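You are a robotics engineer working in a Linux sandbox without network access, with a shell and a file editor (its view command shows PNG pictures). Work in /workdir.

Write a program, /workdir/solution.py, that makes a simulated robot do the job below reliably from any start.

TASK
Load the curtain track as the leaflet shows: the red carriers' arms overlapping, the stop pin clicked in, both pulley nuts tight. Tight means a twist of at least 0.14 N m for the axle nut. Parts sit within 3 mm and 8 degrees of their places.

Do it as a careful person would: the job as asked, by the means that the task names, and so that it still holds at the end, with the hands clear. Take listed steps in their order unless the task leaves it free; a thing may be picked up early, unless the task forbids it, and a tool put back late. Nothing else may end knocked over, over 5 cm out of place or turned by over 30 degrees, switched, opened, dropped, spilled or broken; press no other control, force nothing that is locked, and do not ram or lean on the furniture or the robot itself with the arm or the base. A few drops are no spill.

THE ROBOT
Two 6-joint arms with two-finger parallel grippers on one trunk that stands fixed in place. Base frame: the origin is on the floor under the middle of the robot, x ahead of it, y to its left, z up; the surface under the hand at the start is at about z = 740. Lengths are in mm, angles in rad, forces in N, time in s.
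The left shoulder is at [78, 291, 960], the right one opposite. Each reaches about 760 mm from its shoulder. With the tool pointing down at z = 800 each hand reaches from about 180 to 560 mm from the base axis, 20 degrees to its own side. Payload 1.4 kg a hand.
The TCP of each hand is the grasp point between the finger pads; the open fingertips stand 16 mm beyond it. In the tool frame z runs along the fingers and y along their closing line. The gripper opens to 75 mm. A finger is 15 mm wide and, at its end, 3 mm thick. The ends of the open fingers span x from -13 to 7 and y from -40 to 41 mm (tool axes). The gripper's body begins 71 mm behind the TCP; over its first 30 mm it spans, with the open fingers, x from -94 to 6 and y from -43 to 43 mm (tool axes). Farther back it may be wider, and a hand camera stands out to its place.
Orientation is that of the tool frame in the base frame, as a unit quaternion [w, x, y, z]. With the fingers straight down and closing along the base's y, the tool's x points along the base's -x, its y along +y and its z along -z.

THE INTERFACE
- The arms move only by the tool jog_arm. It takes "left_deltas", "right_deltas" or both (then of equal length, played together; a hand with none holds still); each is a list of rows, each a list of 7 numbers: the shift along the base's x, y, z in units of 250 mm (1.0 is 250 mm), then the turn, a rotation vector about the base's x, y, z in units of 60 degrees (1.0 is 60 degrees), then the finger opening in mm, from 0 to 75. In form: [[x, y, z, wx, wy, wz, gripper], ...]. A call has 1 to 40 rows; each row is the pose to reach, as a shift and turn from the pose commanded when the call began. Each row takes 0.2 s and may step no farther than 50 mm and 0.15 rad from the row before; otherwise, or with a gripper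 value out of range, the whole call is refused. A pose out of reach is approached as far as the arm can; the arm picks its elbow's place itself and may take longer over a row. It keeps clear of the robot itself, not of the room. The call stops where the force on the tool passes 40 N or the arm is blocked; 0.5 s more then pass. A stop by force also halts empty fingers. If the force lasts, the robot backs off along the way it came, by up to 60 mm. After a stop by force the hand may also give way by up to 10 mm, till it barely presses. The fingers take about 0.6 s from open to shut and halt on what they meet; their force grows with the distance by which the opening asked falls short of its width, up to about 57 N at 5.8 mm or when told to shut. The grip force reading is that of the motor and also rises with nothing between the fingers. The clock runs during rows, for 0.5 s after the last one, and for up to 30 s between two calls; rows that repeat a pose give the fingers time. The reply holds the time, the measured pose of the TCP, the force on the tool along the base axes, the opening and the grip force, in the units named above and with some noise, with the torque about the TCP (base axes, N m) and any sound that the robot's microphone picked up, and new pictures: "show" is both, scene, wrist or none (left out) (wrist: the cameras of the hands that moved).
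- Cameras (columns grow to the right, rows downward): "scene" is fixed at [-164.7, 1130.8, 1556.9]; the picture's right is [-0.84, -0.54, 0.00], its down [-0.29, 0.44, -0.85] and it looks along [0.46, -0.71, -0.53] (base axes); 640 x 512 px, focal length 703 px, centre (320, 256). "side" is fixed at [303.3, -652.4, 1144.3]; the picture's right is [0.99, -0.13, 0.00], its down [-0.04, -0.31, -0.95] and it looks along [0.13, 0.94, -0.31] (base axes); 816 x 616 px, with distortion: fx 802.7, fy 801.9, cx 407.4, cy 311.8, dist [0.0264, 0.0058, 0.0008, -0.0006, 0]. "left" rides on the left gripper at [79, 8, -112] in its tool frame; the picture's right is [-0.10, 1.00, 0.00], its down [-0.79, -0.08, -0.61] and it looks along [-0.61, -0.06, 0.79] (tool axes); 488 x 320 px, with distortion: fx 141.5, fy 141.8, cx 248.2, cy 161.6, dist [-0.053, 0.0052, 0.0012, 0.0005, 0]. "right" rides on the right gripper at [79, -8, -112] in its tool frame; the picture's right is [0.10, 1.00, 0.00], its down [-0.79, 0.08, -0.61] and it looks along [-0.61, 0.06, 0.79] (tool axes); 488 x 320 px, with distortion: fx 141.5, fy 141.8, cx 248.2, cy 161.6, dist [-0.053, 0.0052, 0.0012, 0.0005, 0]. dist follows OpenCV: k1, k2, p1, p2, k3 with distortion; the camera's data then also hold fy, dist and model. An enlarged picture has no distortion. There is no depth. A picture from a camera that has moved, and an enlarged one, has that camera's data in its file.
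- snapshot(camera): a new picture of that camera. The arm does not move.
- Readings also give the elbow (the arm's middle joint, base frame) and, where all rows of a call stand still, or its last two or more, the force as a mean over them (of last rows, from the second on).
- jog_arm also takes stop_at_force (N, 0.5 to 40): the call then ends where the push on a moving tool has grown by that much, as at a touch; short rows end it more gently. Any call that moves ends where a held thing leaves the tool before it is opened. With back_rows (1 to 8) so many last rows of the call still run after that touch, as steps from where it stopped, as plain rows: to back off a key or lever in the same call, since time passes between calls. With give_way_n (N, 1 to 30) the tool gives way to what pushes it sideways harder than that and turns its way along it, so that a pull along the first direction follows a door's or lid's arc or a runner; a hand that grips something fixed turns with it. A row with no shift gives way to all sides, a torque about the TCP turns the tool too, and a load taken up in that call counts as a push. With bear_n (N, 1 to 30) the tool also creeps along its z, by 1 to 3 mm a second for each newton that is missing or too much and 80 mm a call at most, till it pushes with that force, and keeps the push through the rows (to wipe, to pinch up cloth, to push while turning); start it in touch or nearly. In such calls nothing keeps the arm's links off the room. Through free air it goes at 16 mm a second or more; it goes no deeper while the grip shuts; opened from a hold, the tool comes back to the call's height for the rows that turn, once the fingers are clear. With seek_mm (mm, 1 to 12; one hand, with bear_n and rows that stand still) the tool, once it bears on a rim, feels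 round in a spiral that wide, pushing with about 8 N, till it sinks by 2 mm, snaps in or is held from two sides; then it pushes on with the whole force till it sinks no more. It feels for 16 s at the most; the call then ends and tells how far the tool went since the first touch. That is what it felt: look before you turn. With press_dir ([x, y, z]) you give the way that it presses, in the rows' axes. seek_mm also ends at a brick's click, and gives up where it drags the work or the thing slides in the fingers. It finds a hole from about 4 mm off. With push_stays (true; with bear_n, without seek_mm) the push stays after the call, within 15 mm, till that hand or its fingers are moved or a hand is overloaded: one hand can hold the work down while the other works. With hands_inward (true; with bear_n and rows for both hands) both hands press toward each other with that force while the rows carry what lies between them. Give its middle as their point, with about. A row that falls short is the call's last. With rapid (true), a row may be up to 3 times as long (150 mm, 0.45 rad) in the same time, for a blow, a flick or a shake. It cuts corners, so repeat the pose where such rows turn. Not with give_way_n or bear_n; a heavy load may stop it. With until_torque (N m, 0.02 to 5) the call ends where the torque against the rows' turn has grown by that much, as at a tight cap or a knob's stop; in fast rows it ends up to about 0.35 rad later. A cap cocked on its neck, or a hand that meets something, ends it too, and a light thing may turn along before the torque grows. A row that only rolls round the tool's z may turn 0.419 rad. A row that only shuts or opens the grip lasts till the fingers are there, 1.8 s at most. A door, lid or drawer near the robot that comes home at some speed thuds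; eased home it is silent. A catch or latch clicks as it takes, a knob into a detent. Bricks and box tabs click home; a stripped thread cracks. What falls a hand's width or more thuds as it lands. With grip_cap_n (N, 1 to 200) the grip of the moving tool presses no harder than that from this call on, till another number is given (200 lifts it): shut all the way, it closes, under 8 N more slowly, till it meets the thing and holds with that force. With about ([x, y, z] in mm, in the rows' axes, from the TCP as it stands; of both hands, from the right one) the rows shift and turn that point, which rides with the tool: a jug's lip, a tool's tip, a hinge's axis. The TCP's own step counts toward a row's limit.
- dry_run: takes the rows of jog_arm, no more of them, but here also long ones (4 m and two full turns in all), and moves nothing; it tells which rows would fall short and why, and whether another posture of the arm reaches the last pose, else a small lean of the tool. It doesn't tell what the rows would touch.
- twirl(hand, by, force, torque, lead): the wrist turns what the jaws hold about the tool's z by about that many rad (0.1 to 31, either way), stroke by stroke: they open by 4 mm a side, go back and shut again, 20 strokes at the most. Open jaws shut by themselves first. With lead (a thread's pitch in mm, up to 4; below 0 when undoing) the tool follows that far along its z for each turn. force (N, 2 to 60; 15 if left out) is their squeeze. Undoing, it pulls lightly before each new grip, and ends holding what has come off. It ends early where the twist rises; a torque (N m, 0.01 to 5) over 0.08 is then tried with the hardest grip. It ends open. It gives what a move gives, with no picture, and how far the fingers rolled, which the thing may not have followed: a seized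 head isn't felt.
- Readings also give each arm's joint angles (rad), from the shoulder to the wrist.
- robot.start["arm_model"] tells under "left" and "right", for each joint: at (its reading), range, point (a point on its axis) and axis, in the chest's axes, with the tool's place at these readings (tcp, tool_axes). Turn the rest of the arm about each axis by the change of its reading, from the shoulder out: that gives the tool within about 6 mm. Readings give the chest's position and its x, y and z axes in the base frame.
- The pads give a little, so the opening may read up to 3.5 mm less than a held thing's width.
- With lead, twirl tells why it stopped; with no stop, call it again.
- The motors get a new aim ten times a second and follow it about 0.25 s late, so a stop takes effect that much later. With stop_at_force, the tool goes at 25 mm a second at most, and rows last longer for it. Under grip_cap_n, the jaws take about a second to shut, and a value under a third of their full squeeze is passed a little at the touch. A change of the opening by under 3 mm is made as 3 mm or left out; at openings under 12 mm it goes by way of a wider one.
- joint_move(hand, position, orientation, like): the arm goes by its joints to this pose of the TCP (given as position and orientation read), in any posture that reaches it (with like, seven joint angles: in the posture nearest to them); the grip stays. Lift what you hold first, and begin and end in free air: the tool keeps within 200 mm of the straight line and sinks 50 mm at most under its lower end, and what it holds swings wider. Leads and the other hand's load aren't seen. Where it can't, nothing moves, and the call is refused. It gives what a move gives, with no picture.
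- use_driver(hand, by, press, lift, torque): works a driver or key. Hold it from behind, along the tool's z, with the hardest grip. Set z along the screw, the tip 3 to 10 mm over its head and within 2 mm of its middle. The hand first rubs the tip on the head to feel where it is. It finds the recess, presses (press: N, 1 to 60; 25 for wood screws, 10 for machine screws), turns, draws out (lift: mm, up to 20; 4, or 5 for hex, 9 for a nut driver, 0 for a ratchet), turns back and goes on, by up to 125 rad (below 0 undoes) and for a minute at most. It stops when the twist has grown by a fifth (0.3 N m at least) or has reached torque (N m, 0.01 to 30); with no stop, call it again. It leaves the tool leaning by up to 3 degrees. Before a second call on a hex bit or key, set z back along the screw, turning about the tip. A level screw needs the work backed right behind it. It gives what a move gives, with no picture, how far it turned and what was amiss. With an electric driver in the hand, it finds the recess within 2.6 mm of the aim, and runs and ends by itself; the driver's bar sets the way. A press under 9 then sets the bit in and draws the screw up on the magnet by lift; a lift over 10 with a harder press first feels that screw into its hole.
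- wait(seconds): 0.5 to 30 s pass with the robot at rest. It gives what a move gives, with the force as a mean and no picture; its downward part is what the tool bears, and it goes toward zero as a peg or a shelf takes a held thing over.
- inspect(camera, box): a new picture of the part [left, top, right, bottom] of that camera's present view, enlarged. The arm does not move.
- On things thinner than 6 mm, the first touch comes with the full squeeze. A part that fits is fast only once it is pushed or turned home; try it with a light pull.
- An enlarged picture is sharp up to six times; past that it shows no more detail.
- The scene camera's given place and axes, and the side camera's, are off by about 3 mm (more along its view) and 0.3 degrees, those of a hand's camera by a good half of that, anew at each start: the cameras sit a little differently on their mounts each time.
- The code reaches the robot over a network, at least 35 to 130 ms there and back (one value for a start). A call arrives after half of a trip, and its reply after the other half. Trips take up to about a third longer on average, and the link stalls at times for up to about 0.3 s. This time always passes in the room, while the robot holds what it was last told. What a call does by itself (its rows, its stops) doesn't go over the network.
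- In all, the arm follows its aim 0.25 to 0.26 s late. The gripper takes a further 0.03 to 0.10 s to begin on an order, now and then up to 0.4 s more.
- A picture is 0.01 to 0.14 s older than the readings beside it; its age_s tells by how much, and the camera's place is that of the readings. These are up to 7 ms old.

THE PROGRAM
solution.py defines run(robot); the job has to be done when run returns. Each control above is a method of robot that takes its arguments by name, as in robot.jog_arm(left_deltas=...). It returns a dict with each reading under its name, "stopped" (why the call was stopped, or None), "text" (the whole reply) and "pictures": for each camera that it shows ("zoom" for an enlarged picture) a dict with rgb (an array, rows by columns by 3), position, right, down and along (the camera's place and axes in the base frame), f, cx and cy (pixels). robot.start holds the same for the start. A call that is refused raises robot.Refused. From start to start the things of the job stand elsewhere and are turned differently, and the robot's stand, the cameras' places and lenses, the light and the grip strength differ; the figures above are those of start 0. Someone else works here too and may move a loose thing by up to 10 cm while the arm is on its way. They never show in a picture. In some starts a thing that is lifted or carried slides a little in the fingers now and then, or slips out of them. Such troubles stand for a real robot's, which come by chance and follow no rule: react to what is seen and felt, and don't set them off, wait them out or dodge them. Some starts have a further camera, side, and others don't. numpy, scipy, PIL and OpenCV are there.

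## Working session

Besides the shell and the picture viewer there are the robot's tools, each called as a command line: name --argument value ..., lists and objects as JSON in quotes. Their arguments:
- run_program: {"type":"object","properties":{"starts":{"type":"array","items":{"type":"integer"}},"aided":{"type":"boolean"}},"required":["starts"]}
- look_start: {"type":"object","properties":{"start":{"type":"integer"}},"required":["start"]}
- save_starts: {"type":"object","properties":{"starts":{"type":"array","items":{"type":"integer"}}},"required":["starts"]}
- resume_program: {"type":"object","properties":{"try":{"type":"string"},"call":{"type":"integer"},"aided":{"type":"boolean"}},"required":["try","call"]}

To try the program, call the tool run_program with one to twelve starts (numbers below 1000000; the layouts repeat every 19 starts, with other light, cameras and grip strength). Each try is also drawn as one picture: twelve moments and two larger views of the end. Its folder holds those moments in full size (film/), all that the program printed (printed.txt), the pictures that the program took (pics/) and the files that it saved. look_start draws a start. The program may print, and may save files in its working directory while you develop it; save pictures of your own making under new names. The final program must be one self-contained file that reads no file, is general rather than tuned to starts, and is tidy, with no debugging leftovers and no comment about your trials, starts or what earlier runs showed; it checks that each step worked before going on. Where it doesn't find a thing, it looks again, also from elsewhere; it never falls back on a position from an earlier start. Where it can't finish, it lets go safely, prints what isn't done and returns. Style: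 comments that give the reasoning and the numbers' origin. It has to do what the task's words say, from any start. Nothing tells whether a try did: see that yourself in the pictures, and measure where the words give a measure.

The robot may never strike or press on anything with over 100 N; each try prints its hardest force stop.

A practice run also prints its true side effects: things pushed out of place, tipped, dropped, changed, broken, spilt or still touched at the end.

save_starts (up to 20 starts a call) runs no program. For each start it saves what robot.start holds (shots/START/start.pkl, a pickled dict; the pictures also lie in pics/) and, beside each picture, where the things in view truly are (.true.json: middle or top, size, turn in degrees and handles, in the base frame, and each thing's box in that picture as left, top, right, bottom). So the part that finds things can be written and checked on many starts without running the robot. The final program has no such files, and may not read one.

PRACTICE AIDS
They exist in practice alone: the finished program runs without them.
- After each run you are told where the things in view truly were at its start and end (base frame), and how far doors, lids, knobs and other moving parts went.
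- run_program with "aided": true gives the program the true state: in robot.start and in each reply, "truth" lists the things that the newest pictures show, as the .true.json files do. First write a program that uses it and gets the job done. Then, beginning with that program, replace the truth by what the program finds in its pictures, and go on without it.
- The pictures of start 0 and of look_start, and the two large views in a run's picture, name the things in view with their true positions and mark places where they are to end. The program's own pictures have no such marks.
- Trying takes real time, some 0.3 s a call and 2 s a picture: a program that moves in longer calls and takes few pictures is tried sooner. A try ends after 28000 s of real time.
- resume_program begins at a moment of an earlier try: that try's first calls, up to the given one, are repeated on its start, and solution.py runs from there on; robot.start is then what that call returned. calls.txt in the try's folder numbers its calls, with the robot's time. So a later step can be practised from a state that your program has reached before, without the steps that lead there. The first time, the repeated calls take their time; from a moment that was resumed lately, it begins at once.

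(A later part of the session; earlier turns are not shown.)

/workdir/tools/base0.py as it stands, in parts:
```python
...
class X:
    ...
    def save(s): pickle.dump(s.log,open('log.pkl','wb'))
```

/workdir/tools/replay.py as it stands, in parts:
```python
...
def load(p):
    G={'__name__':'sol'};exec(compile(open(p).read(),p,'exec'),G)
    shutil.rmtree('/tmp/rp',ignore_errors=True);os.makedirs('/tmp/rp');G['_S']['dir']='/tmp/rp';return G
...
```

```bash
cd /workdir && cat src/30_vision.py src/35_detect.py; cat tools/harness.py; cat build.py; ls
```

```text
# ---------------------------------------------------------------------------------------------
# Pictures, and fitting shapes to their edges
# ---------------------------------------------------------------------------------------------

class View:
    """A picture with its lens data and the pose T that the camera is believed to have had."""

    def __init__(self, picture):
        self.rgb = np.asarray(picture["rgb"], np.float32)
        self.size = np.array(self.rgb.shape[1::-1])
        self.focal = np.array([picture["f"], picture.get("fy", picture["f"])], float)
        # The camera's data count from the picture's corner, arrays from the first pixel's middle.
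        self.centre = np.array([picture["cx"], picture["cy"]], float) - 0.5
        self.dist = picture.get("dist")
        self.T = pose(picture["position"])
        axes = np.array([picture["right"], picture["down"], picture["along"]], float).T
        self.T[:3, :3] = Rotation.from_matrix(axes).as_matrix()

    @property
    def eye(self):
        return self.T[:3, 3]

    def project(self, points):
        local = (np.asarray(points, float) - self.eye) @ self.T[:3, :3]
        flat = np.clip(local[..., :2] / np.maximum(local[..., 2:], 1e-3), -4, 4)
        if self.dist is not None:
            k1, k2, p1, p2, k3 = self.dist
            x, y = flat[..., 0], flat[..., 1]
            r2 = x * x + y * y
            gain = 1 + r2 * (k1 + r2 * (k2 + r2 * k3))
            flat = np.stack([x * gain + 2 * p1 * x * y + p2 * (r2 + 2 * x * x),
                             y * gain + p1 * (r2 + 2 * y * y) + 2 * p2 * x * y], -1)
        return flat * self.focal + self.centre

    def holds(self, pixels, margin=2):
        return ((pixels >= margin) & (pixels <= self.size - 1 - margin)).all(-1)


def sample(image, pixels):
    """The image's values at a two-dimensional array of pixel places."""
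    return cv2.remap(image, pixels.astype(np.float32), None, cv2.INTER_LINEAR, borderMode=cv2.BORDER_REPLICATE)


class Outline:
    """Points on those edges of a posed shape that must show in a view, `spacing` pixels apart."""

    def __init__(self, view, shape, T, others=(), spacing=4.0):
        self.view = view
        ends = shape.edges
        to_eye = apply(inv(T), view.eye) - ends[:, 0]
        front = (ends[:, 2:] * to_eye[:, None]).sum(2) > 0
        shows = np.where(shape.smooth, front[:, 0] ^ front[:, 1], front.any(1))[shape.edge_of]
        edge, begin, span = shape.edge_of[shows], shape.begin[shows], shape.span[shows]
        a = view.project(apply(T, shape.on_edges(edge, begin)))
        b = view.project(apply(T, shape.on_edges(edge, begin + span)))
        length = np.linalg.norm(b - a, axis=1) * (view.holds(a) | view.holds(b))
        total = np.r_[0, np.cumsum(length)]
        marks = np.arange(spacing / 2, total[-1], spacing)
        piece = np.searchsorted(total, marks) - 1
        edge, share = edge[piece], begin[piece] + span[piece] * (marks - total[piece]) / length[piece]
        points, tangents = shape.on_edges(edge, share), unit(ends[edge, 1] - ends[edge, 0])

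        # A ray is cast just to either side: an edge shows if nothing hides it and its sides differ.
        to_point = apply(T, points) - view.eye
        distance = np.linalg.norm(to_point, axis=1)
        aside = 0.06 * unit(np.cross(to_point, tangents @ T[:3, :3].T))
        hits = cast([(shape, T), *others], view.eye, unit(np.r_[to_point - aside, to_point + aside]))
        depth, normal, paint, _ = (np.stack(np.split(h, 2)) for h in hits)
        step = abs(depth[0] - depth[1]) > 3
        differ = step | (paint[0] != paint[1]) | ((normal[0] * normal[1]).sum(1) < 0.6) | (edge >= shape.first_hole)
        keep = differ & (depth.min(0) > distance - 1.2) & view.holds(view.project(to_point + view.eye))
        self.edge, self.share = edge[keep], share[keep]
        self.points, self.tangents, self.paints = points[keep], tangents[keep], paint[:, keep]
        self.place(T)

    def __len__(self):
        return len(self.points)

    def place(self, T):
        self.pixels = self.view.project(apply(T, self.points))
        self.along = unit(self.view.project(apply(T, self.points + 0.05 * self.tangents)) - self.pixels)
        self.across = np.c_[-self.along[:, 1], self.along[:, 0]]

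    def find_edges(self, reach):
        """Notes the strongest changes of colour within `reach` pixels across each point."""
        offsets = np.arange(-np.ceil(reach) - 1.5, np.ceil(reach) + 1.6, 0.5)
        line = self.pixels[:, None] + offsets[:, None] * self.across[:, None]
        profile = np.mean([sample(self.view.rgb, line + s * self.along[:, None]) for s in (-1.5, -0.5, 0.5, 1.5)], 0)
        change = np.linalg.norm(profile[:, 3:] - profile[:, :-3], axis=2) / 1.5
        before, here, after = change[:, :-2], change[:, 1:-1], change[:, 2:]
        strength = np.where((here > before) & (here >= after), here, 0)
        place = offsets[1:-4] + 0.75 + 0.25 * (after - before) / np.maximum(2 * here - before - after, 1e-6)
        best = np.argsort(-strength, axis=1)[:, :4]
        strength = np.take_along_axis(strength, best, 1)
        self.found = np.where(strength > 0, np.take_along_axis(place, best, 1), 0)
        # Grain makes up to about 4 grey levels a pixel; a faint edge beside a strong one is its halo.
        self.trust = np.clip((strength - 4) / 10, 0, 1) * np.sqrt(strength / (strength[:, :1] + 1e-6))

    def misses(self, T, scale):
        """For a pose: how far each point is from its likeliest edge, and that match's weight."""
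        moved = ((self.view.project(apply(T, self.points)) - self.pixels) * self.across).sum(1)
        miss = self.found - moved[:, None]
        weight = self.trust * np.exp(-0.5 * (miss / scale) ** 2)
        rows, best = np.arange(len(miss)), weight.argmax(1)
        return miss[rows, best], weight[rows, best]

    def slopes(self, T):
        """Pixels across the edge for each small shift and turn of the shape in its own axes."""
        by_shift = np.stack([((self.view.project(apply(T, self.points + d)) - self.pixels) * self.across).sum(1)
                             for d in 0.01 * np.eye(3)], 1) / 0.01
        return np.c_[by_shift, np.cross(self.points, by_shift)]


class Fit:
    """The pose near a guess at which a shape's edges lie on the edges of the pictures.

    `doubt` is the guess's standard deviation (three shifts, three turns, in the shape's axes) or
    its covariance; `scales` are the tolerances of the rounds in pixels, from coarse to fine.
    """

    def __init__(self, views, shape, guess, doubt, others=(), scales=(4, 2, 1, 0.7), start=None, spacing=4.0):
        doubt = np.asarray(doubt, float)
        prior = np.linalg.inv(doubt) if doubt.ndim == 2 else np.diag(doubt ** -2.0)
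        self.T = guess if start is None else start
        self.information, self.support, self.count = np.zeros((6, 6)), 0.0, 0
        for round_, scale in enumerate(scales):
            if round_ in (0, len(scales) - 2):
                self.outlines = [o for o in (Outline(v, shape, self.T, others, spacing) for v in views) if len(o)]
            if not self.outlines:
                return
            for outline in self.outlines:
                outline.place(self.T)
                outline.find_edges(2.5 * scale + 1)
            slopes = np.concatenate([o.slopes(self.T) for o in self.outlines])
            for _ in range(6):
                miss, weight = np.concatenate([o.misses(self.T, scale) for o in self.outlines], 1)
                # Neighbouring points share their errors, so each counts for a fraction only.
                weighted = slopes.T * weight / (2 * scale) ** 2
                self.information = weighted @ slopes
                pull = weighted @ miss - prior @ to_six(inv(guess) @ self.T)
                self.T = self.T @ from_six(np.linalg.solve(self.information + prior, pull))
            self.support, self.count = weight.mean(), len(weight)


def search(view, shape, poses, reach, blur, others=(), keep=3):
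    """Slides each pose's outline across the picture by up to `reach` pixels; gives the best poses."""
    soft = cv2.GaussianBlur(view.rgb, (0, 0), blur)
    gain = np.hypot(blur, 0.8) / 8
    by_x, by_y = cv2.Sobel(soft, -1, 1, 0) * gain, cv2.Sobel(soft, -1, 0, 1) * gain
    # One map of edge strength for each of 12 directions; capped, so that faint edges count too.
    whole = np.sqrt((by_x ** 2 + by_y ** 2).sum(2))
    maps = []
    for angle in np.arange(12) * np.pi / 12:
        across = np.linalg.norm(by_x * np.cos(angle) + by_y * np.sin(angle), axis=2)
        maps.append((across / (whole + 1e-3)) ** 4 * whole / (whole + 8))
    maps = np.pad(np.array(maps, np.float32), ((0, 0), (1, 1), (1, 1)), constant_values=0.2)
    slides = grid(steps(reach, blur), steps(reach, blur))
    results = []
    for T in poses:
        outline = Outline(view, shape, T, others, spacing=3 * blur)
        if len(outline) < 8:
            continue
        which = np.round(np.arctan2(outline.across[:, 1], outline.across[:, 0]) * 12 / np.pi).astype(int) % 12
        at = np.clip(np.round(outline.pixels + slides[:, None]).astype(int) + 1, 0, view.size + 1)
        score = maps[which, at[..., 1], at[..., 0]].mean(1)
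        depth = np.median(apply(inv(view.T) @ T, outline.points)[:, 2])
        for _ in range(2):
            best = score.argmax()
            results.append((score[best], shifted(T, view.T[:3, :2] @ (slides[best] / view.focal) * depth)))
            score[np.linalg.norm(slides - slides[best], axis=1) < 4 * blur] = 0
    return [T for _, T in sorted(results, key=lambda r: -r[0])[:keep]]


def enlarged(robot, camera, view, points, margin):
    """A new picture of the part of a camera's view that holds the points, at most six times enlarged."""
    pixels = np.clip(view.project(points), 0, view.size)
    low, high = pixels.min(0) - margin, pixels.max(0) + margin
    half = np.clip(((high - low) / view.size).max(), 1 / 6, 0.9) * view.size / 2
    middle = np.clip((low + high) / 2, half, view.size - half)
    return View(robot.inspect(camera=camera, box=np.r_[middle - half, middle + half].tolist())["pictures"]["zoom"])


def locate(views, shape, guesses, doubt, reach, others=(), tries=2):
    """Searches the first view within `reach` mm of the guesses and fits the best finds to all views."""
    view = views[0]
    distance = np.linalg.norm(apply(guesses[0], shape.skeleton) - view.eye, axis=1).min()
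    reach *= view.focal[0] / distance
    blur = np.clip(reach / 25, 1.5, 4)
    starts = search(view, shape, guesses, reach, blur, others, keep=tries) or guesses[:1]
    fits = [Fit(views, shape, guesses[0], doubt, others, (1.6 * blur, 2, 1.3, 0.9), start) for start in starts]
    return max(fits, key=lambda fit: fit.support)


# ---------------------------------------------------------------------------------------------
# Spotting the loose parts by their colour
# ---------------------------------------------------------------------------------------------

# Ranges of log(red / green) and log(blue / green), counted from the table's own, which takes out the
# camera's colour cast. Brass glares, so its range runs up to white.
BARE = 0
COLOURS = {BARE: ((-0.04, 0.035), (-0.07, 0.045)), WHITE: ((0.06, 0.18), (-0.04, 0.13)),
           RED: ((0.45, 2), (-0.2, 0.3)), BLUE: ((-1, 0), (0.3, 2)),
           BRASS: ((0.06, 0.55), (-2, 0.14)), ORANGE: ((0.4, 1.3), (-1.5, -0.12))}


class Chart:
    """A view of the table, sorted by colour, in which things that are known already are blanked out."""

    def __init__(self, view, spots, known, hands):
        self.view, self.known = view, list(known)
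        self.free = np.ones(view.rgb.shape[:2], np.uint8)
        for body in known + hands:
            self.blank(body)
        levels = np.log(cv2.GaussianBlur(view.rgb, (0, 0), 0.7) + 6)
        self.chroma = levels[..., [0, 2]] - levels[..., 1:2]
        self.chroma -= np.median(self.at(self.chroma, spots)[self.at(self.free, spots) > 0], axis=0)

    def blank(self, body):
        shape, T = body
        for solid in shape.solids:
            corners = apply(T, solid.rings.reshape(-1, 3))
            if apply(inv(self.view.T), corners)[:, 2].min() > 0:
                hull = cv2.convexHull(np.round(self.view.project(corners)).astype(np.int32))
                cv2.fillConvexPoly(self.free, hull, 0)
                cv2.polylines(self.free, [hull], True, 0, 2)

    def at(self, image, points):
        """The image's values where the points show; zero outside it."""
        pixels = np.clip(np.round(self.view.project(points)).astype(int), -1, self.view.size)
        return np.pad(image, [(0, 1), (0, 1)] + [(0, 0)] * (image.ndim - 2))[pixels[..., 1], pixels[..., 0]]

    def shows(self, paint):
        low, high = np.array(COLOURS[paint]).T
        return ((self.chroma > low) & (self.chroma < high)).all(2).astype(np.float32)

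    def evidence(self, paint, points):
        """Its own colour speaks for a thing, bare table against it; anything else may be hiding it."""
        return self.at(self.shows(paint) * self.free - 2 * self.shows(BARE), points)


def spot(shape, count, charts, spots, yaws):
    """The poses of up to `count` things of this shape that stand on the given spots of the table."""
    paint = shape.solids[-1].paint
    probes = np.concatenate([s.centre + 0.7 * (s.rings[:, ::s.rings.shape[1] // 4].reshape(-1, 3) - s.centre)
                             for s in shape.solids if s.paint == paint and s.crisp])
    turns = [upright(0, 0, 0, yaw) for yaw in yaws]
    crown = spots + (0, 0, shape.high[2] - 4)
    spots = spots[sum(c.evidence(paint, crown[:, None] + circle(7, 0, corners=8)).max(1) for c in charts) > 0]
    # The leaflet and the floor may be as pale as a glider, but they have no bare table round them.
    ring = spots[:, None] + circle(30, 0, corners=12)
    foreign = (sum(c.at(c.free, ring) for c in charts) > 0) & (sum(c.at(c.shows(BARE), ring) for c in charts) == 0)
    spots = spots[foreign.mean(1) < 0.45]
    found = []
    for _ in range(count + 20):
        if len(found) == count or not len(spots):
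            break
        points = spots[:, None, None] + np.array([apply(turn, probes) for turn in turns])
        votes = np.array([chart.evidence(paint, points).mean(2) for chart in charts])
        where, turn = np.unravel_index(votes.sum(0).argmax(), votes.shape[1:])
        if votes[:, where, turn].sum() < 0.5:
            break
        guess = shifted(turns[turn], spots[where])
        witnesses = [charts[i] for i in np.argsort(-votes[:, where, turn])[:3] if votes[i, where, turn] > 0]
        nudges = np.array([0, 30, -30, 60, -60, 90]) * DEG if len(yaws) > 1 else [0]
        fit = max((Fit([chart.view for chart in witnesses], shape, guess @ upright(0, 0, 0, nudge),
                       [5, 5, 1, 0.004, 0.004, 0.3], witnesses[0].known, (4, 2.5, 1.6, 1.2, 0.9), spacing=3)
                   for nudge in nudges), key=lambda f: f.support)
        note("spot", paint, fit.T[:3, 3], yaw_of(fit.T) / DEG, votes[:, where, turn].sum(), fit.support)  # DEV
        near_miss = 0.3 < fit.support <= 0.5
        spots = spots[np.linalg.norm(spots - spots[where], axis=1) > (8 if near_miss else 20)]
        if fit.support > 0.5:
            found.append(upright(*fit.T[:2, 3], guess[2, 3], yaw_of(fit.T)))
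            for chart in charts:
                chart.blank((shape, fit.T))
                chart.known.append((shape, fit.T))
    return found


# ---- development harness ----
import os, pickle, time, traceback
_S = dict(n=0, t=0.0, log=[], k=0, t0=time.time(), dir='.')
def _fmt(a):
    if isinstance(a, (float, np.floating)): return '%.2f' % a
    if isinstance(a, np.ndarray) and a.ndim == 1: return '[' + ' '.join('%.1f' % x for x in a) + ']'
    return str(a)
def note(*a, fit=None, view=None):
    name = ''
    if fit is not None or view is not None:
        os.makedirs(_S['dir'] + '/fits', exist_ok=True); ims = []
        for o in getattr(fit, 'outlines', []):
            im = o.view.rgb.astype(np.uint8).copy(); w = o.misses(fit.T, 1)[1]
            for p, ww in zip(o.view.project(apply(fit.T, o.points)), w):
                cv2.circle(im, tuple(int(x) for x in np.round(p * 16)), 8, (255, 0, 255) if ww > .3 else (0, 255, 255), -1, cv2.LINE_AA, 4)
            ims.append(im)
        if view is not None: ims.append(view.rgb.astype(np.uint8))
        if ims:
            _S['k'] += 1; name = '#%d' % _S['k']
            h = max(i.shape[0] for i in ims)
            cv2.imwrite('%s/fits/%d.jpg' % (_S['dir'], _S['k']), np.hstack([np.pad(i, ((0, h - i.shape[0]), (0, 0), (0, 0)))[::-1 if i.shape[0] < 400 else 1, ::-1 if i.shape[0] < 400 else 1] for i in ims])[..., ::-1])
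    with open(_S['dir'] + '/dev.txt', 'a') as f: print('%d %.0fs' % (_S['n'], _S['t']), *map(_fmt, a), name, file=f)
class _Robot:
    def __init__(s, r): s.__dict__.update(r=r, start=r.start, Refused=r.Refused)
    def __getattr__(s, n):
        if n.startswith('__'): raise AttributeError(n)
        def call(**k):
            _freeze(); _S['n'] += 1
            try: r = getattr(s.r, n)(**k)
            except s.Refused as e:
                _S['log'].append((n, k, str(e))); note('REFUSED', n, e); raise
            _S['t'] = r.get('time', _S['t']); _S['last'] = r
            _S['log'].append((n, k, {**r, 'pictures': {c: {**p, 'rgb': None} for c, p in r.get('pictures', {}).items()}}))
            extra = [l for l in r['text'].splitlines() if not l.startswith(('time', 'left_', 'right_', 'chest', 'left joints', 'right joints'))]
            if n in ('jog_arm', 'joint_move') and extra and k.get('show') is None: note('TEXT', ' | '.join(extra)[:400])
            return r
        return call
_SHAPES = {k: v for k, v in globals().items() if isinstance(v, (Shape, Kind))}
import io
def _freeze():
    class P(pickle.Pickler):
        def persistent_id(s, o):
            if isinstance(o, _Robot): return 'robot'
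            if isinstance(o, type) and globals().get(o.__name__) is o and o.__module__ == Shape.__module__: return o.__name__
            if isinstance(o, (Shape, Kind)): return next(k for k, v in _SHAPES.items() if v is o)
            if isinstance(o, np.ndarray) and o.size > 20000: return 'DEG'
    if 'job' in _S:
        f = io.BytesIO(); P(f).dump(_S['job']); _S.setdefault('states', {})[_S['n']] = f.getvalue()
def restore(run, n, robot):
    class U(pickle.Unpickler):
        def persistent_load(s, k): return robot if k == 'robot' else globals()[k]
    _S['job'] = U(io.BytesIO(pickle.load(open('/workdir/runs/%s/states.pkl' % run, 'rb'))[n])).load(); _S['n'] = n
    return _S['job']
_init = Bench.__init__
def _init2(s, *a): _init(s, *a); _S['job'] = s
Bench.__init__ = _init2
_run = run
def run(robot):
    cv2.setNumThreads(1)
    _S['log'].append(('start', {}, robot.start))
    try: _run(_Robot(robot))
    except Exception:
        note(traceback.format_exc()); print(traceback.format_exc()[-200:])
    finally:
        note('END real %.0f cpu %.0f' % (time.time() - _S['t0'], time.process_time()))
        if _S['dir'] == '.': pickle.dump(_S['log'], open('log.pkl', 'wb')); pickle.dump(_S.get('moves'), open('moves.pkl', 'wb')); _freeze(); pickle.dump(_S.get('states'), open('states.pkl', 'wb'))
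for _n in ('tighten_nut',):
    if not hasattr(Assembly, _n): setattr(Assembly, _n, None)
"""build.py [final] [alternative 90_run file]"""
import glob,sys
final='final' in sys.argv;alt=[a for a in sys.argv[1:] if a.endswith('.py')]
fs=sorted(glob.glob('/workdir/src/[0-9]*.py'))+alt
s=''.join(open(f).read() for f in fs)
if final: s=''.join(l for l in s.splitlines(True) if not l.rstrip().endswith('# DEV'))
else: s+=open('/workdir/tools/harness.py').read()
compile(s,'solution.py','exec');open('/workdir/solution.py','w').write(s)
build.py
lay.py
pics
runs
shots
solution.py
src
start0
tools
```

```bash
cd /workdir && cat tools/seg.sh tools/summ.py tools/ed.py; python tools/summ.py 026; tools/seg.sh 026_42 555 580
```

```text
#!/bin/bash
# seg.sh 026_55 from to [exclude]
awk -v a=$2 -v b=$3 '$1>=a && $1<=b' /workdir/runs/${1/_/_start}/dev.txt | grep -v "${4:-sight\|held}" | cut -d' ' -f1,3- | cut -c1-100
"""summ.py 026 -> one block per start"""
import sys,glob,re
for d in sorted(glob.glob('/workdir/runs/%s*'%sys.argv[1])):
    L=[l.split() for l in open(d+'/dev.txt') if re.match(r'\d+ \d+s',l)]
    print(d.split('/')[-1],' '.join(L[-1][1:]))
    for l in L:
        t=' '.join(l[2:])
        if l[2] in('FAILURE','JAM','DRAG','SET','REFUSED') or l[2]=='TEXT' and 'snap' not in t: print('   ',l[0],t[:130])
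        if l[2]=='held':
            v=[float(x) for x in t[t.index('[')+1:t.index(']')].split()]
            if (max(map(abs,v[:3]))>2.5 or max(map(abs,v[3:5]))>5) or float(l[-3])<.5: print('   ',l[0],t)
        if l[2] in('part','sight') and float(l[-3])<.55: print('   ',l[0],t)
    print('    ',' '.join(' '.join(l[2:6]) for l in L if l[2] in('PIN','PULLEY')), 'snap' if any('snap' in l for l in L) else 'NO SNAP')
    last=[(a,b) for a,b in zip([l for l in L if l[2] in('STROKE','STEP')],[l for l in L if l[2] in('STROKE','STEP')][1:]) if a[2]=='STROKE' and b[2]=='STEP']
    print('    ',' | '.join(' '.join(x.replace('.0','') for x in a[3:-1]) for a,b in last))
def edit(p,*pairs):
    p='/workdir/'+p;s=open(p).read()
    for x in pairs:
        if len(x)==2:
            assert x[0] in s,(p,x[0]);s=s.replace(*x)
        else:
            a=s.index(x[0]);b=s.index(x[1],a) if x[1] else len(s);s=s[:a]+x[2]+s[b:]
    open(p,'w').write(s)
026_start40 1485s END real 1931 cpu 265
    66 JAM
    419 FAILURE the carrier caught on the track's mouth
    746 FAILURE the pin did not pass the slot
     PIN [-0.0 20.8 33.1] PULLEY [52.0 330.3 39.6] PULLEY [52.0 40.1 39.9] snap
     [35 17 19 7 28] | [18 10 26 24 35]
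026_start42 1592s END real 1985 cpu 297
    541 SET DOWN [500.7 -13.6 740.0] -179.65
    563 sight left [0.8 -0.5 1.3 0.2 0.1 -0.0] 0.43 878 #272
    565 sight left [0.1 0.5 0.6 0.0 0.1 0.1] 0.18 895 #274
    712 DRAG -45 [-15.3 26.6 0.0] 11.16
    717 sight left [0.8 6.7 -0.5 -1.0 -0.1 0.5] 0.53 312 #357
    747 SET DOWN [498.0 436.4 740.0] 135.35
    811 sight left [0.9 -6.2 -2.5 1.0 -0.0 -0.5] 0.38 269 #390
    826 sight left [0.5 -0.5 0.2 0.2 -0.1 -0.3] 0.50 405 #400
    833 sight left [3.0 0.7 -2.3 -0.0 0.7 0.1] 0.53 422 #404
     PIN [0.0 21.1 33.1] PULLEY [52.0 330.0 39.9] PULLEY [51.9 39.9 40.1] snap
     [33 37] | [50 42]
026_start49 1584s END real 1921 cpu 266
    37 sight left [2.7 0.2 1.1 -0.0 0.4 -0.1] 0.51 1123 #13
    220 JAM
    538 held [-0.2 -3.0 -0.6 -3.8 0.2 0.4] 0.81 194 #260
    708 sight left [-17.9 -11.3 -10.4 1.5 -2.2 -0.8] 0.50 97 #356
    782 TEXT stopped in row 6 (left hand): the held thing left the tool; the commanded pose is now the measured one
    782 FAILURE the left arm was stopped: stopped in row 6 (left hand): the held thing left the tool; the commanded pose is now the measur
    830 FAILURE the nut did not catch its thread
    855 FAILURE the nut did not catch its thread
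    993 part [0.8 0.3 0.0 0.0 -0.0 0.0] 0.00 115 #443
    993 FAILURE a nut is no longer where it was
     PIN [0.1 21.0 32.9] PULLEY [51.9 329.7 39.7] PULLEY [51.8 39.6 39.7] snap
     [4 -1 7 5 10 10 17 25 22 39 19 16 10 24 33] | [24 27 37]
026_start50 1458s END real 1823 cpu 248
    471 SET DOWN [497.5 -11.3 740.0] -0.22
    501 FAILURE the glider caught on the track's mouth
    610 FAILURE the pin did not pass the slot
     PIN [0.1 20.9 33.1] PULLEY [52.0 330.4 39.5] PULLEY [52.0 39.9 39.6] snap
     [28 20 8 11 27] | [6 2 9 13 12 13 17 21 31 32]
026_start51 1444s END real 1832 cpu 246
    68 JAM
    155 JAM
    161 JAM
    231 JAM
    552 held [0.8 -0.3 3.6 0.1 0.5 -0.2] 0.84 203 #276
    948 FAILURE the nut did not catch its thread
     PIN [-0.0 21.1 32.9] PULLEY [51.9 329.9 39.8] PULLEY [52.0 40.3 39.7] snap
     [5 2 3 6 2 7 12 14 23 25 32 24 21 8 16 39] | [18 9 23 16 28 28]
026_start55 1311s END real 1757 cpu 257
    749 FAILURE the pin did not pass the slot
    892 sight left [-0.0 0.0 -0.0 -0.0 -0.0 0.0] 0.21 466 #403
    1107 sight left [-2.7 -0.9 2.3 0.0 -0.2 0.3] 0.54 497 #441
    1111 TEXT stopped in row 13 (left hand): the held thing left the tool; the commanded pose is now the measured one
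    1115 TEXT stopped in row 9 (left hand): the held thing left the tool; the commanded pose is now the measured one
    1119 TEXT stopped in row 8 (left hand): the held thing left the tool; the commanded pose is now the measured one
    1123 TEXT stopped in row 13 (left hand): the held thing left the tool; the commanded pose is now the measured one
    1194 FAILURE the nut did not catch its thread
    1199 FAILURE the left arm cannot follow its path
    1204 FAILURE the left arm cannot follow its path
    1209 FAILURE the left arm cannot follow its path
    1213 FAILURE the left arm cannot follow its path
    1214 SET DOWN [496.5 131.1 740.0] 44.91
     PIN [0.2 21.1 32.9] PULLEY [52.0 330.0 39.4] PULLEY [51.9 39.8 39.3] snap
     [18 11 54 35]
555 part [0.3 -0.2 -0.0 -0.0 -0.0 -0.1] 0.78 232 #269
556   aim 1 [-0.9 -0.4 0.7] [0.9 -0.9 -0.7] 
557   fingers 0 19.10 
558   move 6 [0.3 -0.1 -3.0] [0.7 -0.4 -0.7] 
560 AT [-76.8 -60.2 67.7] [0.1 0.3] 0.85 
561   move 6 [-1.3 0.5 -0.2] [-2.2 1.7 0.5] 
565 AT [-2.0 -19.7 48.7] [0.1 -0.1] 0.41 
566   move 2 [-0.7 -0.5 -1.0] [-2.7 1.9 -0.5] 
566   aim 0 [-0.6 -0.5 -1.0] [-2.7 1.9 -0.5] 
568 AT [1.4 -21.3 48.6] [-0.6 0.2] 0.45 
569   move 3 [-1.0 0.0 2.1] [-1.4 1.3 1.7] 
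571 AT [-1.1 -19.7 40.6] [-0.0 -0.1] 0.43 
572   move 7 [-0.1 -2.1 0.8] [0.1 0.4 1.0] 
574 AT [0.0 -0.1 40.3] [-0.5 0.4] 0.55 
575   move 4 [-0.3 -3.8 -1.4] [-0.1 -0.7 0.9] 
577 AT [-0.6 15.3 40.6] [-0.4 -1.1] 0.82 
578   move 6 [-0.5 -3.9 -1.1] [1.8 -2.0 0.4] 
580 AT [-0.2 35.3 40.5] [-0.0 -1.0] 0.12 
```

```bash
cd /workdir && cat > /tmp/a.py <<'E'
import pickle,numpy as np
L=pickle.load(open('runs/026_start42/log.pkl','rb'))
for i in range(553,575):
    n,k,r=L[i]
    if isinstance(r,str): print(i,n,r);continue
    ages={c:p.get('age_s') for c,p in r.get('pictures',{}).items()}
    print(i,n,r.get('time'),r.get('left_position'),r.get('right_position'),ages, k.get('camera'))
E
python /tmp/a.py; sed -n 553,570p runs/026_start42/calls.txt | cut -c1-150
```

```text
553 jog_arm 582.2 [499.0, -8.6, 784.1] [294.3, -379.2, 975.8] {} None
554 snapshot None None None {'left': 0.053} left
555 inspect None None None {'zoom': 0.032} left
556 jog_arm 584.1 [499.4, -8.8, 784.8] [294.3, -379.2, 975.8] {} None
557 jog_arm 586.7 [499.2, -8.9, 784.3] [294.3, -379.2, 975.8] {} None
558 jog_arm 588.5 [500.3, -6.8, 852.1] [294.3, -379.2, 975.8] {} None
559 snapshot None None None {'left': 0.031} left
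560 inspect None None None {'zoom': 0.02} left
561 jog_arm 591.2 [574.1, 32.4, 839.2] [294.3, -379.2, 975.8] {} None
562 snapshot None None None {'left': 0.049} left
563 inspect None None None {'zoom': 0.038} left
564 snapshot None None None {'left': 0.043} left
565 inspect None None None {'zoom': 0.042} left
566 jog_arm 601.1 [575.1, 31.0, 834.4] [294.3, -379.2, 975.8] {} None
567 snapshot None None None {'left': 0.021} left
568 inspect None None None {'zoom': 0.044} left
569 jog_arm 603.1 [573.2, 31.8, 826.1] [294.3, -379.2, 975.8] {} None
570 snapshot None None None {'left': 0.042} left
571 inspect None None None {'zoom': 0.031} left
572 jog_arm 606.1 [575.0, 51.6, 824.0] [294.3, -379.2, 975.8] {} None
573 snapshot None None None {'left': 0.021} left
574 inspect None None None {'zoom': 0.021} left
553 582.2 s jog_arm
554 582.3 s snapshot
555 582.4 s inspect
556 584.1 s jog_arm
557 586.7 s jog_arm
558 588.5 s jog_arm
559 588.6 s snapshot
560 588.7 s inspect
561 591.2 s jog_arm
562 591.3 s snapshot
563 591.4 s inspect
564 595.6 s snapshot
565 595.7 s inspect
566 601.1 s jog_arm
567 601.2 s snapshot
568 601.2 s inspect
569 603.1 s jog_arm
570 603.2 s snapshot
```

```bash
cd /workdir && tools/seg.sh 026_42 559 575 NOTHING; cat tools/replay.py; cat tools/fits.py; ls runs/026_start42/pics | head -5; ls runs/026_start42/pics | wc -l; ls runs | tail -30; du -sh runs; df -h /workdir | tail -1
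```

```text
560 sight left [-0.7 0.4 -0.2 -0.1 -0.1 -0.2] 0.73 734 #270
560 held [0.1 0.2 0.1 0.2 -0.1 0.1] 0.79 194 #271
560 AT [-76.8 -60.2 67.7] [0.1 0.3] 0.85 
561   move 6 [-1.3 0.5 -0.2] [-2.2 1.7 0.5] 
563 sight left [0.8 -0.5 1.3 0.2 0.1 -0.0] 0.43 878 #272
563 sight left [0.8 -0.7 2.0 0.2 0.0 0.0] 0.76 394 #273
565 sight left [0.1 0.5 0.6 0.0 0.1 0.1] 0.18 895 #274
565 sight left [3.4 0.4 2.5 -0.1 0.4 0.2] 0.76 383 #275
565 held [0.0 -0.0 0.1 0.0 0.0 -0.1] 0.76 195 #276
565 AT [-2.0 -19.7 48.7] [0.1 -0.1] 0.41 
566   move 2 [-0.7 -0.5 -1.0] [-2.7 1.9 -0.5] 
566   aim 0 [-0.6 -0.5 -1.0] [-2.7 1.9 -0.5] 
568 sight left [-4.0 -0.6 -2.7 0.2 -0.5 -0.1] 0.73 867 #277
568 held [-0.0 -0.0 -0.0 -0.0 -0.0 0.0] 0.78 195 #278
568 AT [1.4 -21.3 48.6] [-0.6 0.2] 0.45 
569   move 3 [-1.0 0.0 2.1] [-1.4 1.3 1.7] 
571 sight left [-0.2 0.2 -0.3 -0.0 -0.0 -0.0] 0.73 879 #279
571 held [0.2 0.0 0.1 -0.0 -0.2 -0.0] 0.76 193 #280
571 AT [-1.1 -19.7 40.6] [-0.0 -0.1] 0.43 
572   move 7 [-0.1 -2.1 0.8] [0.1 0.4 1.0] 
574 sight left [-0.6 0.3 -1.4 -0.1 -0.1 0.0] 0.75 915 #281
574 held [-0.0 0.0 -0.0 0.0 -0.2 0.0] 0.73 140 #282
574 AT [0.0 -0.1 40.3] [-0.5 0.4] 0.55 
575   move 4 [-0.3 -3.8 -1.4] [-0.1 -0.7 0.9] 
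"""replay.py runs/NNN_startS [program]: runs the program against that try's recorded replies; output in /tmp/rp"""
import sys,pickle,glob,os,shutil,numpy as np
from PIL import Image
class Done(BaseException): pass
class R:
    class Refused(Exception): pass
    def __init__(s,d):
        s.L=pickle.load(open(d+'/log.pkl','rb'));s.start=s.L[0][2];s.i=0
        s.pics=sorted((f for f in glob.glob(d+'/pics/*.png') if int(os.path.basename(f).split('_')[0])>0),key=lambda f:int(os.path.basename(f).split('_')[0]))
        n=sum(len(l[2].get('pictures',{})) for l in s.L[1:] if not isinstance(l[2],str));s.pics=s.pics[len(s.pics)-n:]
    def __getattr__(s,n):
        def call(**k):
            s.i+=1
            if s.i>=len(s.L) or s.L[s.i][0]!=n: raise Done(f'diverged at {s.i}: {n}')
            r=s.L[s.i][2]
            if isinstance(r,str): raise s.Refused(r)
            for c,p in r.get('pictures',{}).items(): p['rgb']=np.array(Image.open(s.pics.pop(0)).convert('RGB'))
            return r
        return call
def load(p):
    G={'__name__':'sol'};exec(compile(open(p).read(),p,'exec'),G)
    shutil.rmtree('/tmp/rp',ignore_errors=True);os.makedirs('/tmp/rp');G['_S']['dir']='/tmp/rp';return G
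if __name__=='__main__':
    d=sys.argv[1];G=load(sys.argv[2] if len(sys.argv)>2 else '/workdir/solution.py')
    try: G['run'](R(d))
    except Done as e: print(e)
"""fits.py run cols [width] n n n ... -> pics/m.png"""
import sys;sys.path.insert(0,'/workdir/tools')
from dev import *
d=sys.argv[1];d=d if d[0]=='/' else glob.glob('/workdir/runs/'+d.replace('_','_start'))[0];cols=int(sys.argv[2]);ims=[];names=[]
for n in sys.argv[3:]:
    im=np.array(Image.open(f"{d}/fits/{n.rstrip('ab')}.jpg"))
    if n[-1] in 'ab': im=im[:,:488] if n[-1]=='a' else im[:,-488:]
    ims.append(im);names.append(n)
sheet(ims,cols,labels=names)
000_left.json
000_left.png
000_right.json
000_right.png
000_scene.json
978
013_start6
014_start6
015_start6
016_start6
017_start6
018_start2
018_start3
018_start5
019_start45
019_start46
019_start47
020_start45
020_start46
020_start47
021_start45
022_start45
023_start45
024_start45
025_start40
025_start42
025_start49
025_start50
025_start51
025_start55
026_start40
026_start42
026_start49
026_start50
026_start51
026_start55
2.8G	runs
/dev/vda        252G  4.5G   77G   6% /
```

```bash
cd /workdir && python tools/fits.py 026_42 2 272a 272b 273 275 277a 277b
```

```text
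(no output)
```

View /workdir/pics/m.png

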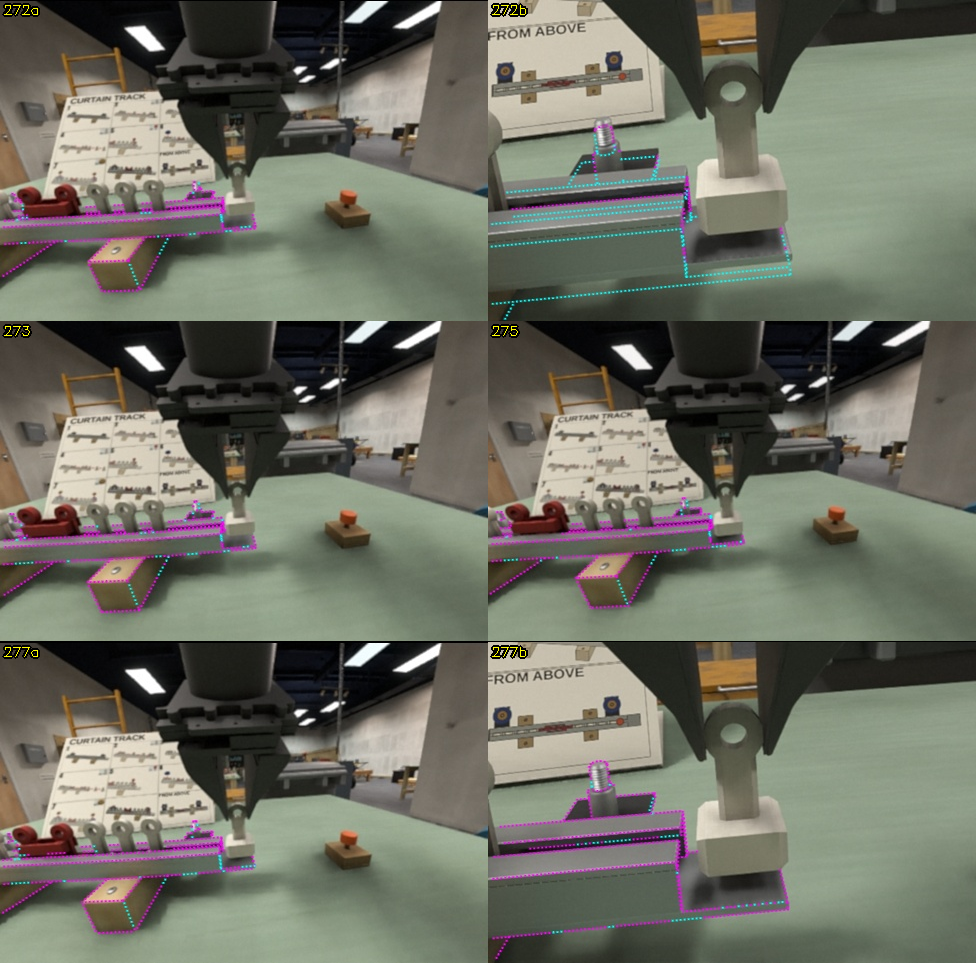

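```bash
cd /workdir && cat > /tmp/a.py <<'E'
import glob,re,numpy as np
for d in sorted(glob.glob('runs/026*')):
    S=[]
    for l in open(d+'/dev.txt'):
        w=l.split()
        if len(w)>3 and w[2]=='sight': S.append((float(w[-3]),int(w[-2]),int(w[0]),w[-1]))
    s=np.array([x[0] for x in S])
    print(d,len(S),np.percentile(s,[1,5,25,50,95]).round(2),[(x[2],x[0],x[1],x[3]) for x in S if x[0]<.6])
E
python /tmp/a.py; tools/seg.sh 026_55 1095 1130 held; python tools/fits.py 026_55 2 441a 441b 442 403a 403b
```

```text
runs/026_start40 255 [0.65 0.68 0.73 0.75 0.8 ] []
runs/026_start42 246 [0.46 0.62 0.7  0.73 0.79] [(563, 0.43, 878, '#272'), (565, 0.18, 895, '#274'), (601, 0.58, 207, '#293'), (717, 0.53, 312, '#357'), (738, 0.57, 86, '#363'), (811, 0.38, 269, '#390'), (826, 0.5, 405, '#400'), (833, 0.53, 422, '#404'), (1159, 0.59, 857, '#454')]
runs/026_start49 260 [0.57 0.76 0.81 0.83 0.88] [(37, 0.51, 1123, '#13'), (254, 0.56, 730, '#115'), (708, 0.5, 97, '#356'), (791, 0.58, 146, '#391'), (1027, 0.59, 574, '#455')]
runs/026_start50 240 [0.63 0.67 0.72 0.74 0.8 ] [(548, 0.56, 233, '#282'), (905, 0.56, 523, '#428')]
runs/026_start51 238 [0.6  0.72 0.79 0.81 0.86] [(552, 0.55, 255, '#275'), (933, 0.58, 611, '#413'), (976, 0.59, 615, '#429')]
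runs/026_start55 239 [0.56 0.67 0.75 0.78 0.82] [(689, 0.59, 902, '#297'), (892, 0.21, 466, '#403'), (997, 0.58, 388, '#433'), (1023, 0.55, 398, '#435'), (1047, 0.57, 417, '#437'), (1075, 0.57, 467, '#439'), (1107, 0.54, 497, '#441')]
1095   aim 3 [-2.1 0.3 -5.5] [2.2 0.5 -0.1] 
1096   fingers 0 25.00 
1097   move 14 [-5.4 2.9 2.7] [-5.9 -1.2 3.0] 
1097 STROKE [1.0] 25.00 
1098   fingers 38.00 38.00 
1099   move 15 [-2.2 1.6 0.2] [-2.5 -0.6 0.3] 
1102   aim 3 [-1.4 0.3 -1.2] [1.8 0.0 -0.8] 
1103   fingers 0 24.80 
1104   move 14 [-6.7 4.2 3.4] [-5.0 -2.3 2.4] 
1104 STROKE [23.0] 25.00 
1105   fingers 38.00 38.00 
1107 sight left [-2.7 -0.9 2.3 0.0 -0.2 0.3] 0.54 497 #441
1107 part [-0.0 0.5 0.6 0.0 -0.3 0.0] 0.83 160 #442
1107 NUT [50.4 332.7 57.6] 57.61 
1108   move 14 [-3.5 3.0 -0.4] [-3.3 0.1 0.5] 
1109   aim 1 [0.8 1.4 -1.1] [1.9 -0.2 -0.2] 
1110   fingers 0 24.80 
1111 STROKE [] 0.00 
1112   fingers 38.00 38.00 
1113   move 14 [-0.1 1.2 0.1] [-1.1 -0.1 0.0] 
1113   aim 0 [-0.1 1.2 0.1] [-1.1 -0.1 0.0] 
1114   fingers 0 24.80 
1115 STROKE [] 0.00 
1116   fingers 38.00 38.00 
1117   move 9 [-0.1 1.2 0.2] [-3.4 -0.6 -0.4] 
1117   aim 0 [-0.1 1.2 0.2] [-3.4 -0.6 -0.4] 
1118   fingers 0 24.80 
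1119 STROKE [] 0.00 
1120   fingers 38.00 38.00 
1121   move 9 [-0.7 0.4 0.6] [-0.7 0.6 0.0] 
1121   aim 0 [-0.7 0.4 0.6] [-0.7 0.6 0.0] 
1122   fingers 0 24.80 
1123 STROKE [] 0.00 
1124   fingers 38.00 38.00 
1125   move 13 [-2.7 1.6 0.1] [-1.8 0.0 -0.5] 
1127   aim 2 [-1.0 -1.3 -1.7] [2.6 0.7 -0.5] 
1128   fingers 0 25.00 
1128 STROKE [] 25.00 
1129   fingers 38.00 38.00 
```

View /workdir/pics/m.png

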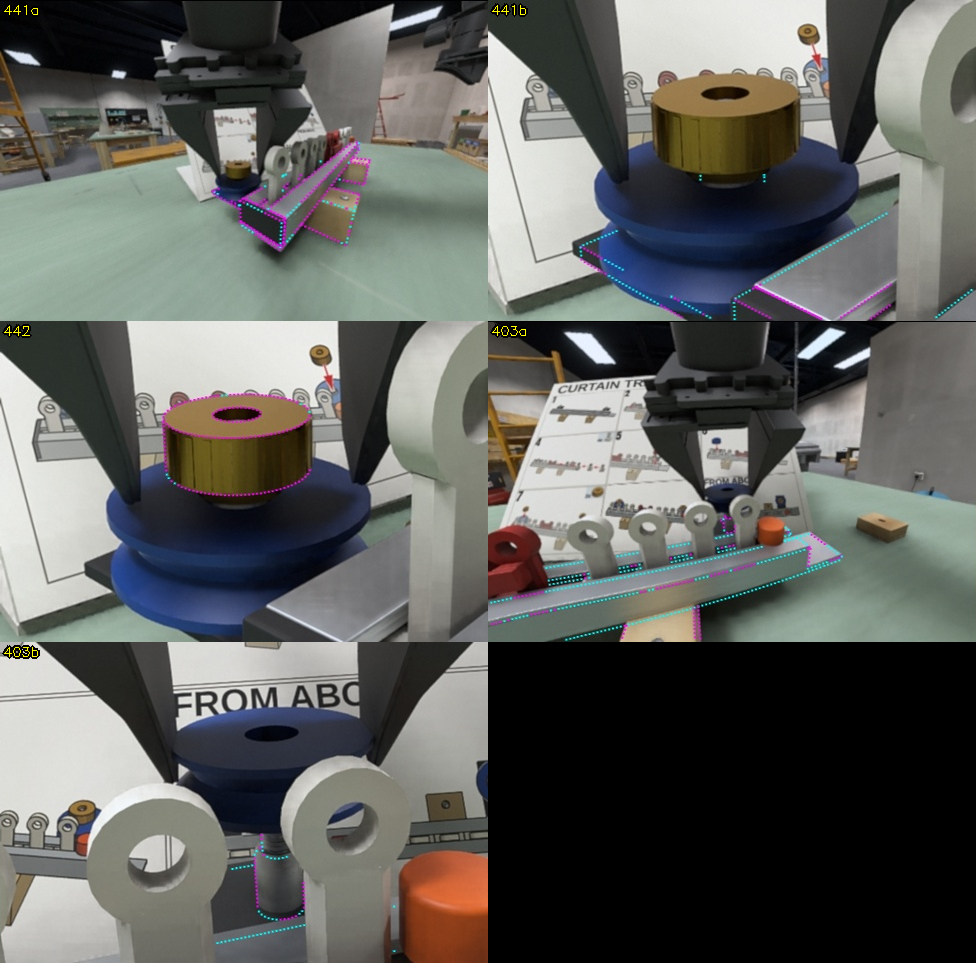

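```bash
cd /workdir && cat tools/dev.py | head -60; python - <<'E'
from PIL import Image
ims=[]
import numpy as np
def crop(d,n,box,s=4):
    im=Image.open(f'runs/{d}/fits/{n}.jpg').crop(box);return im.resize((im.width*s,im.height*s),Image.BICUBIC)
a=crop('026_start55',439,(200,130,380,260),3);b=crop('026_start55',441,(200,130,380,260),3)
c=Image.open('runs/026_start42/fits/404.jpg');d=Image.open('runs/026_start55/fits/439.jpg').crop((488,0,976,320));e=Image.open('runs/026_start42/fits/400.jpg').crop((0,0,488,320))
W=Image.new('RGB',(1080,390+640));W.paste(a,(0,0));W.paste(b,(540,0));W.paste(c,(0,390));W.paste(d,(0,710));W.paste(e,(488,710));W.save('pics/m.png')
E
```

```text
import glob,json,pickle,sys,os
_src=''.join(open(f).read() for f in sorted(glob.glob('/workdir/src/[0-8]*.py')))
open('/tmp/lib_%d.py'%os.getpid(),'w').write(_src)
exec(compile(_src,'/tmp/lib_%d.py'%os.getpid(),'exec'))
from PIL import Image
np.set_printoptions(precision=2,suppress=True,linewidth=200)
def loadpic(f):
    c=json.load(open(f[:-4]+'.json'));c['rgb']=np.array(Image.open(f).convert('RGB'));return View(c)
def draw(view,bodies,others=(),k=2,col=(255,0,255)):
    im=cv2.resize(view.rgb.astype(np.uint8),None,fx=k,fy=k,interpolation=cv2.INTER_CUBIC)
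    for i,(s,T) in enumerate(bodies):
        o=Outline(view,s,T,list(others)+[b for j,b in enumerate(bodies) if j!=i],spacing=7/k)
        for p in o.pixels: cv2.circle(im,tuple(int(x) for x in np.round(((p+.5)*k-.5)*16)),14,col,-1,cv2.LINE_AA,4)
    return im
def sheet(ims,cols,out='/workdir/pics/m.png',labels=None):
    h=max(i.shape[0] for i in ims);w=max(i.shape[1] for i in ims)
    W=np.zeros((h*((len(ims)+cols-1)//cols),w*cols,3),np.uint8)
    for k,i in enumerate(ims):
        i=np.ascontiguousarray(i).astype(np.uint8)
        if labels: cv2.putText(i,str(labels[k]),(3,14),0,0.45,(0,0,0),3);cv2.putText(i,str(labels[k]),(3,14),0,0.45,(255,255,0),1)
        W[k//cols*h:k//cols*h+i.shape[0],k%cols*w:k%cols*w+i.shape[1]]=i
    Image.fromarray(W).save(out)
def truth(s):
    T={}
    for f in glob.glob(f'/workdir/shots/{s%19}/pics/*.true.json'):
        for t in json.load(open(f))['things']: T[(t['name'],tuple(t['centre']))]=t
    return list(T.values())
def note(*a,**k): pass
KIND={'curtain glider':GLIDER,'master carrier':CARRIER,'cord pulley':PULLEY,'axle nut':NUT,'stop pin':PIN}
def world(s,track=None):
    B=[];D=np.eye(4) if track is None else track@inv(upright(577,95.5 if s%19==17 else 45.5,740))
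    for t in truth(s):
        T=upright(*t['centre'][:2],t['foot_top_z'][0],(t['yaw']+90)*DEG)
        if 'carrier' in t['name']: T=T@pose((0,12,0))
        if t['name'] in KIND: B.append((KIND[t['name']],D@T))
    return B
def survey(d):
    track,out=pickle.load(open(d+'/survey.pkl','rb'));R=[]
    for vs,hs in out:
        V=[]
        for x in vs:
            v=View.__new__(View);v.__dict__.update(x);v.rgb=v.rgb.astype(np.float32);v.hands=[(hand_shape(75),h) for h in hs];V.append(v)
        R.append(V)
    return track,R
class _R:
    def __init__(s,n): s.start=pickle.load(open(f'/workdir/shots/{n}/start.pkl','rb'))
def bench(n):
    b=Assembly(_R(n));b.track=upright(577,95.5 if n==17 else 45.5,740);b.parts=[Part(next(k for k in (PINS,CARRIERS,PULLEYS,GLIDERS,NUTS) if k.shape is s),T) for s,T in world(n)];return b
```

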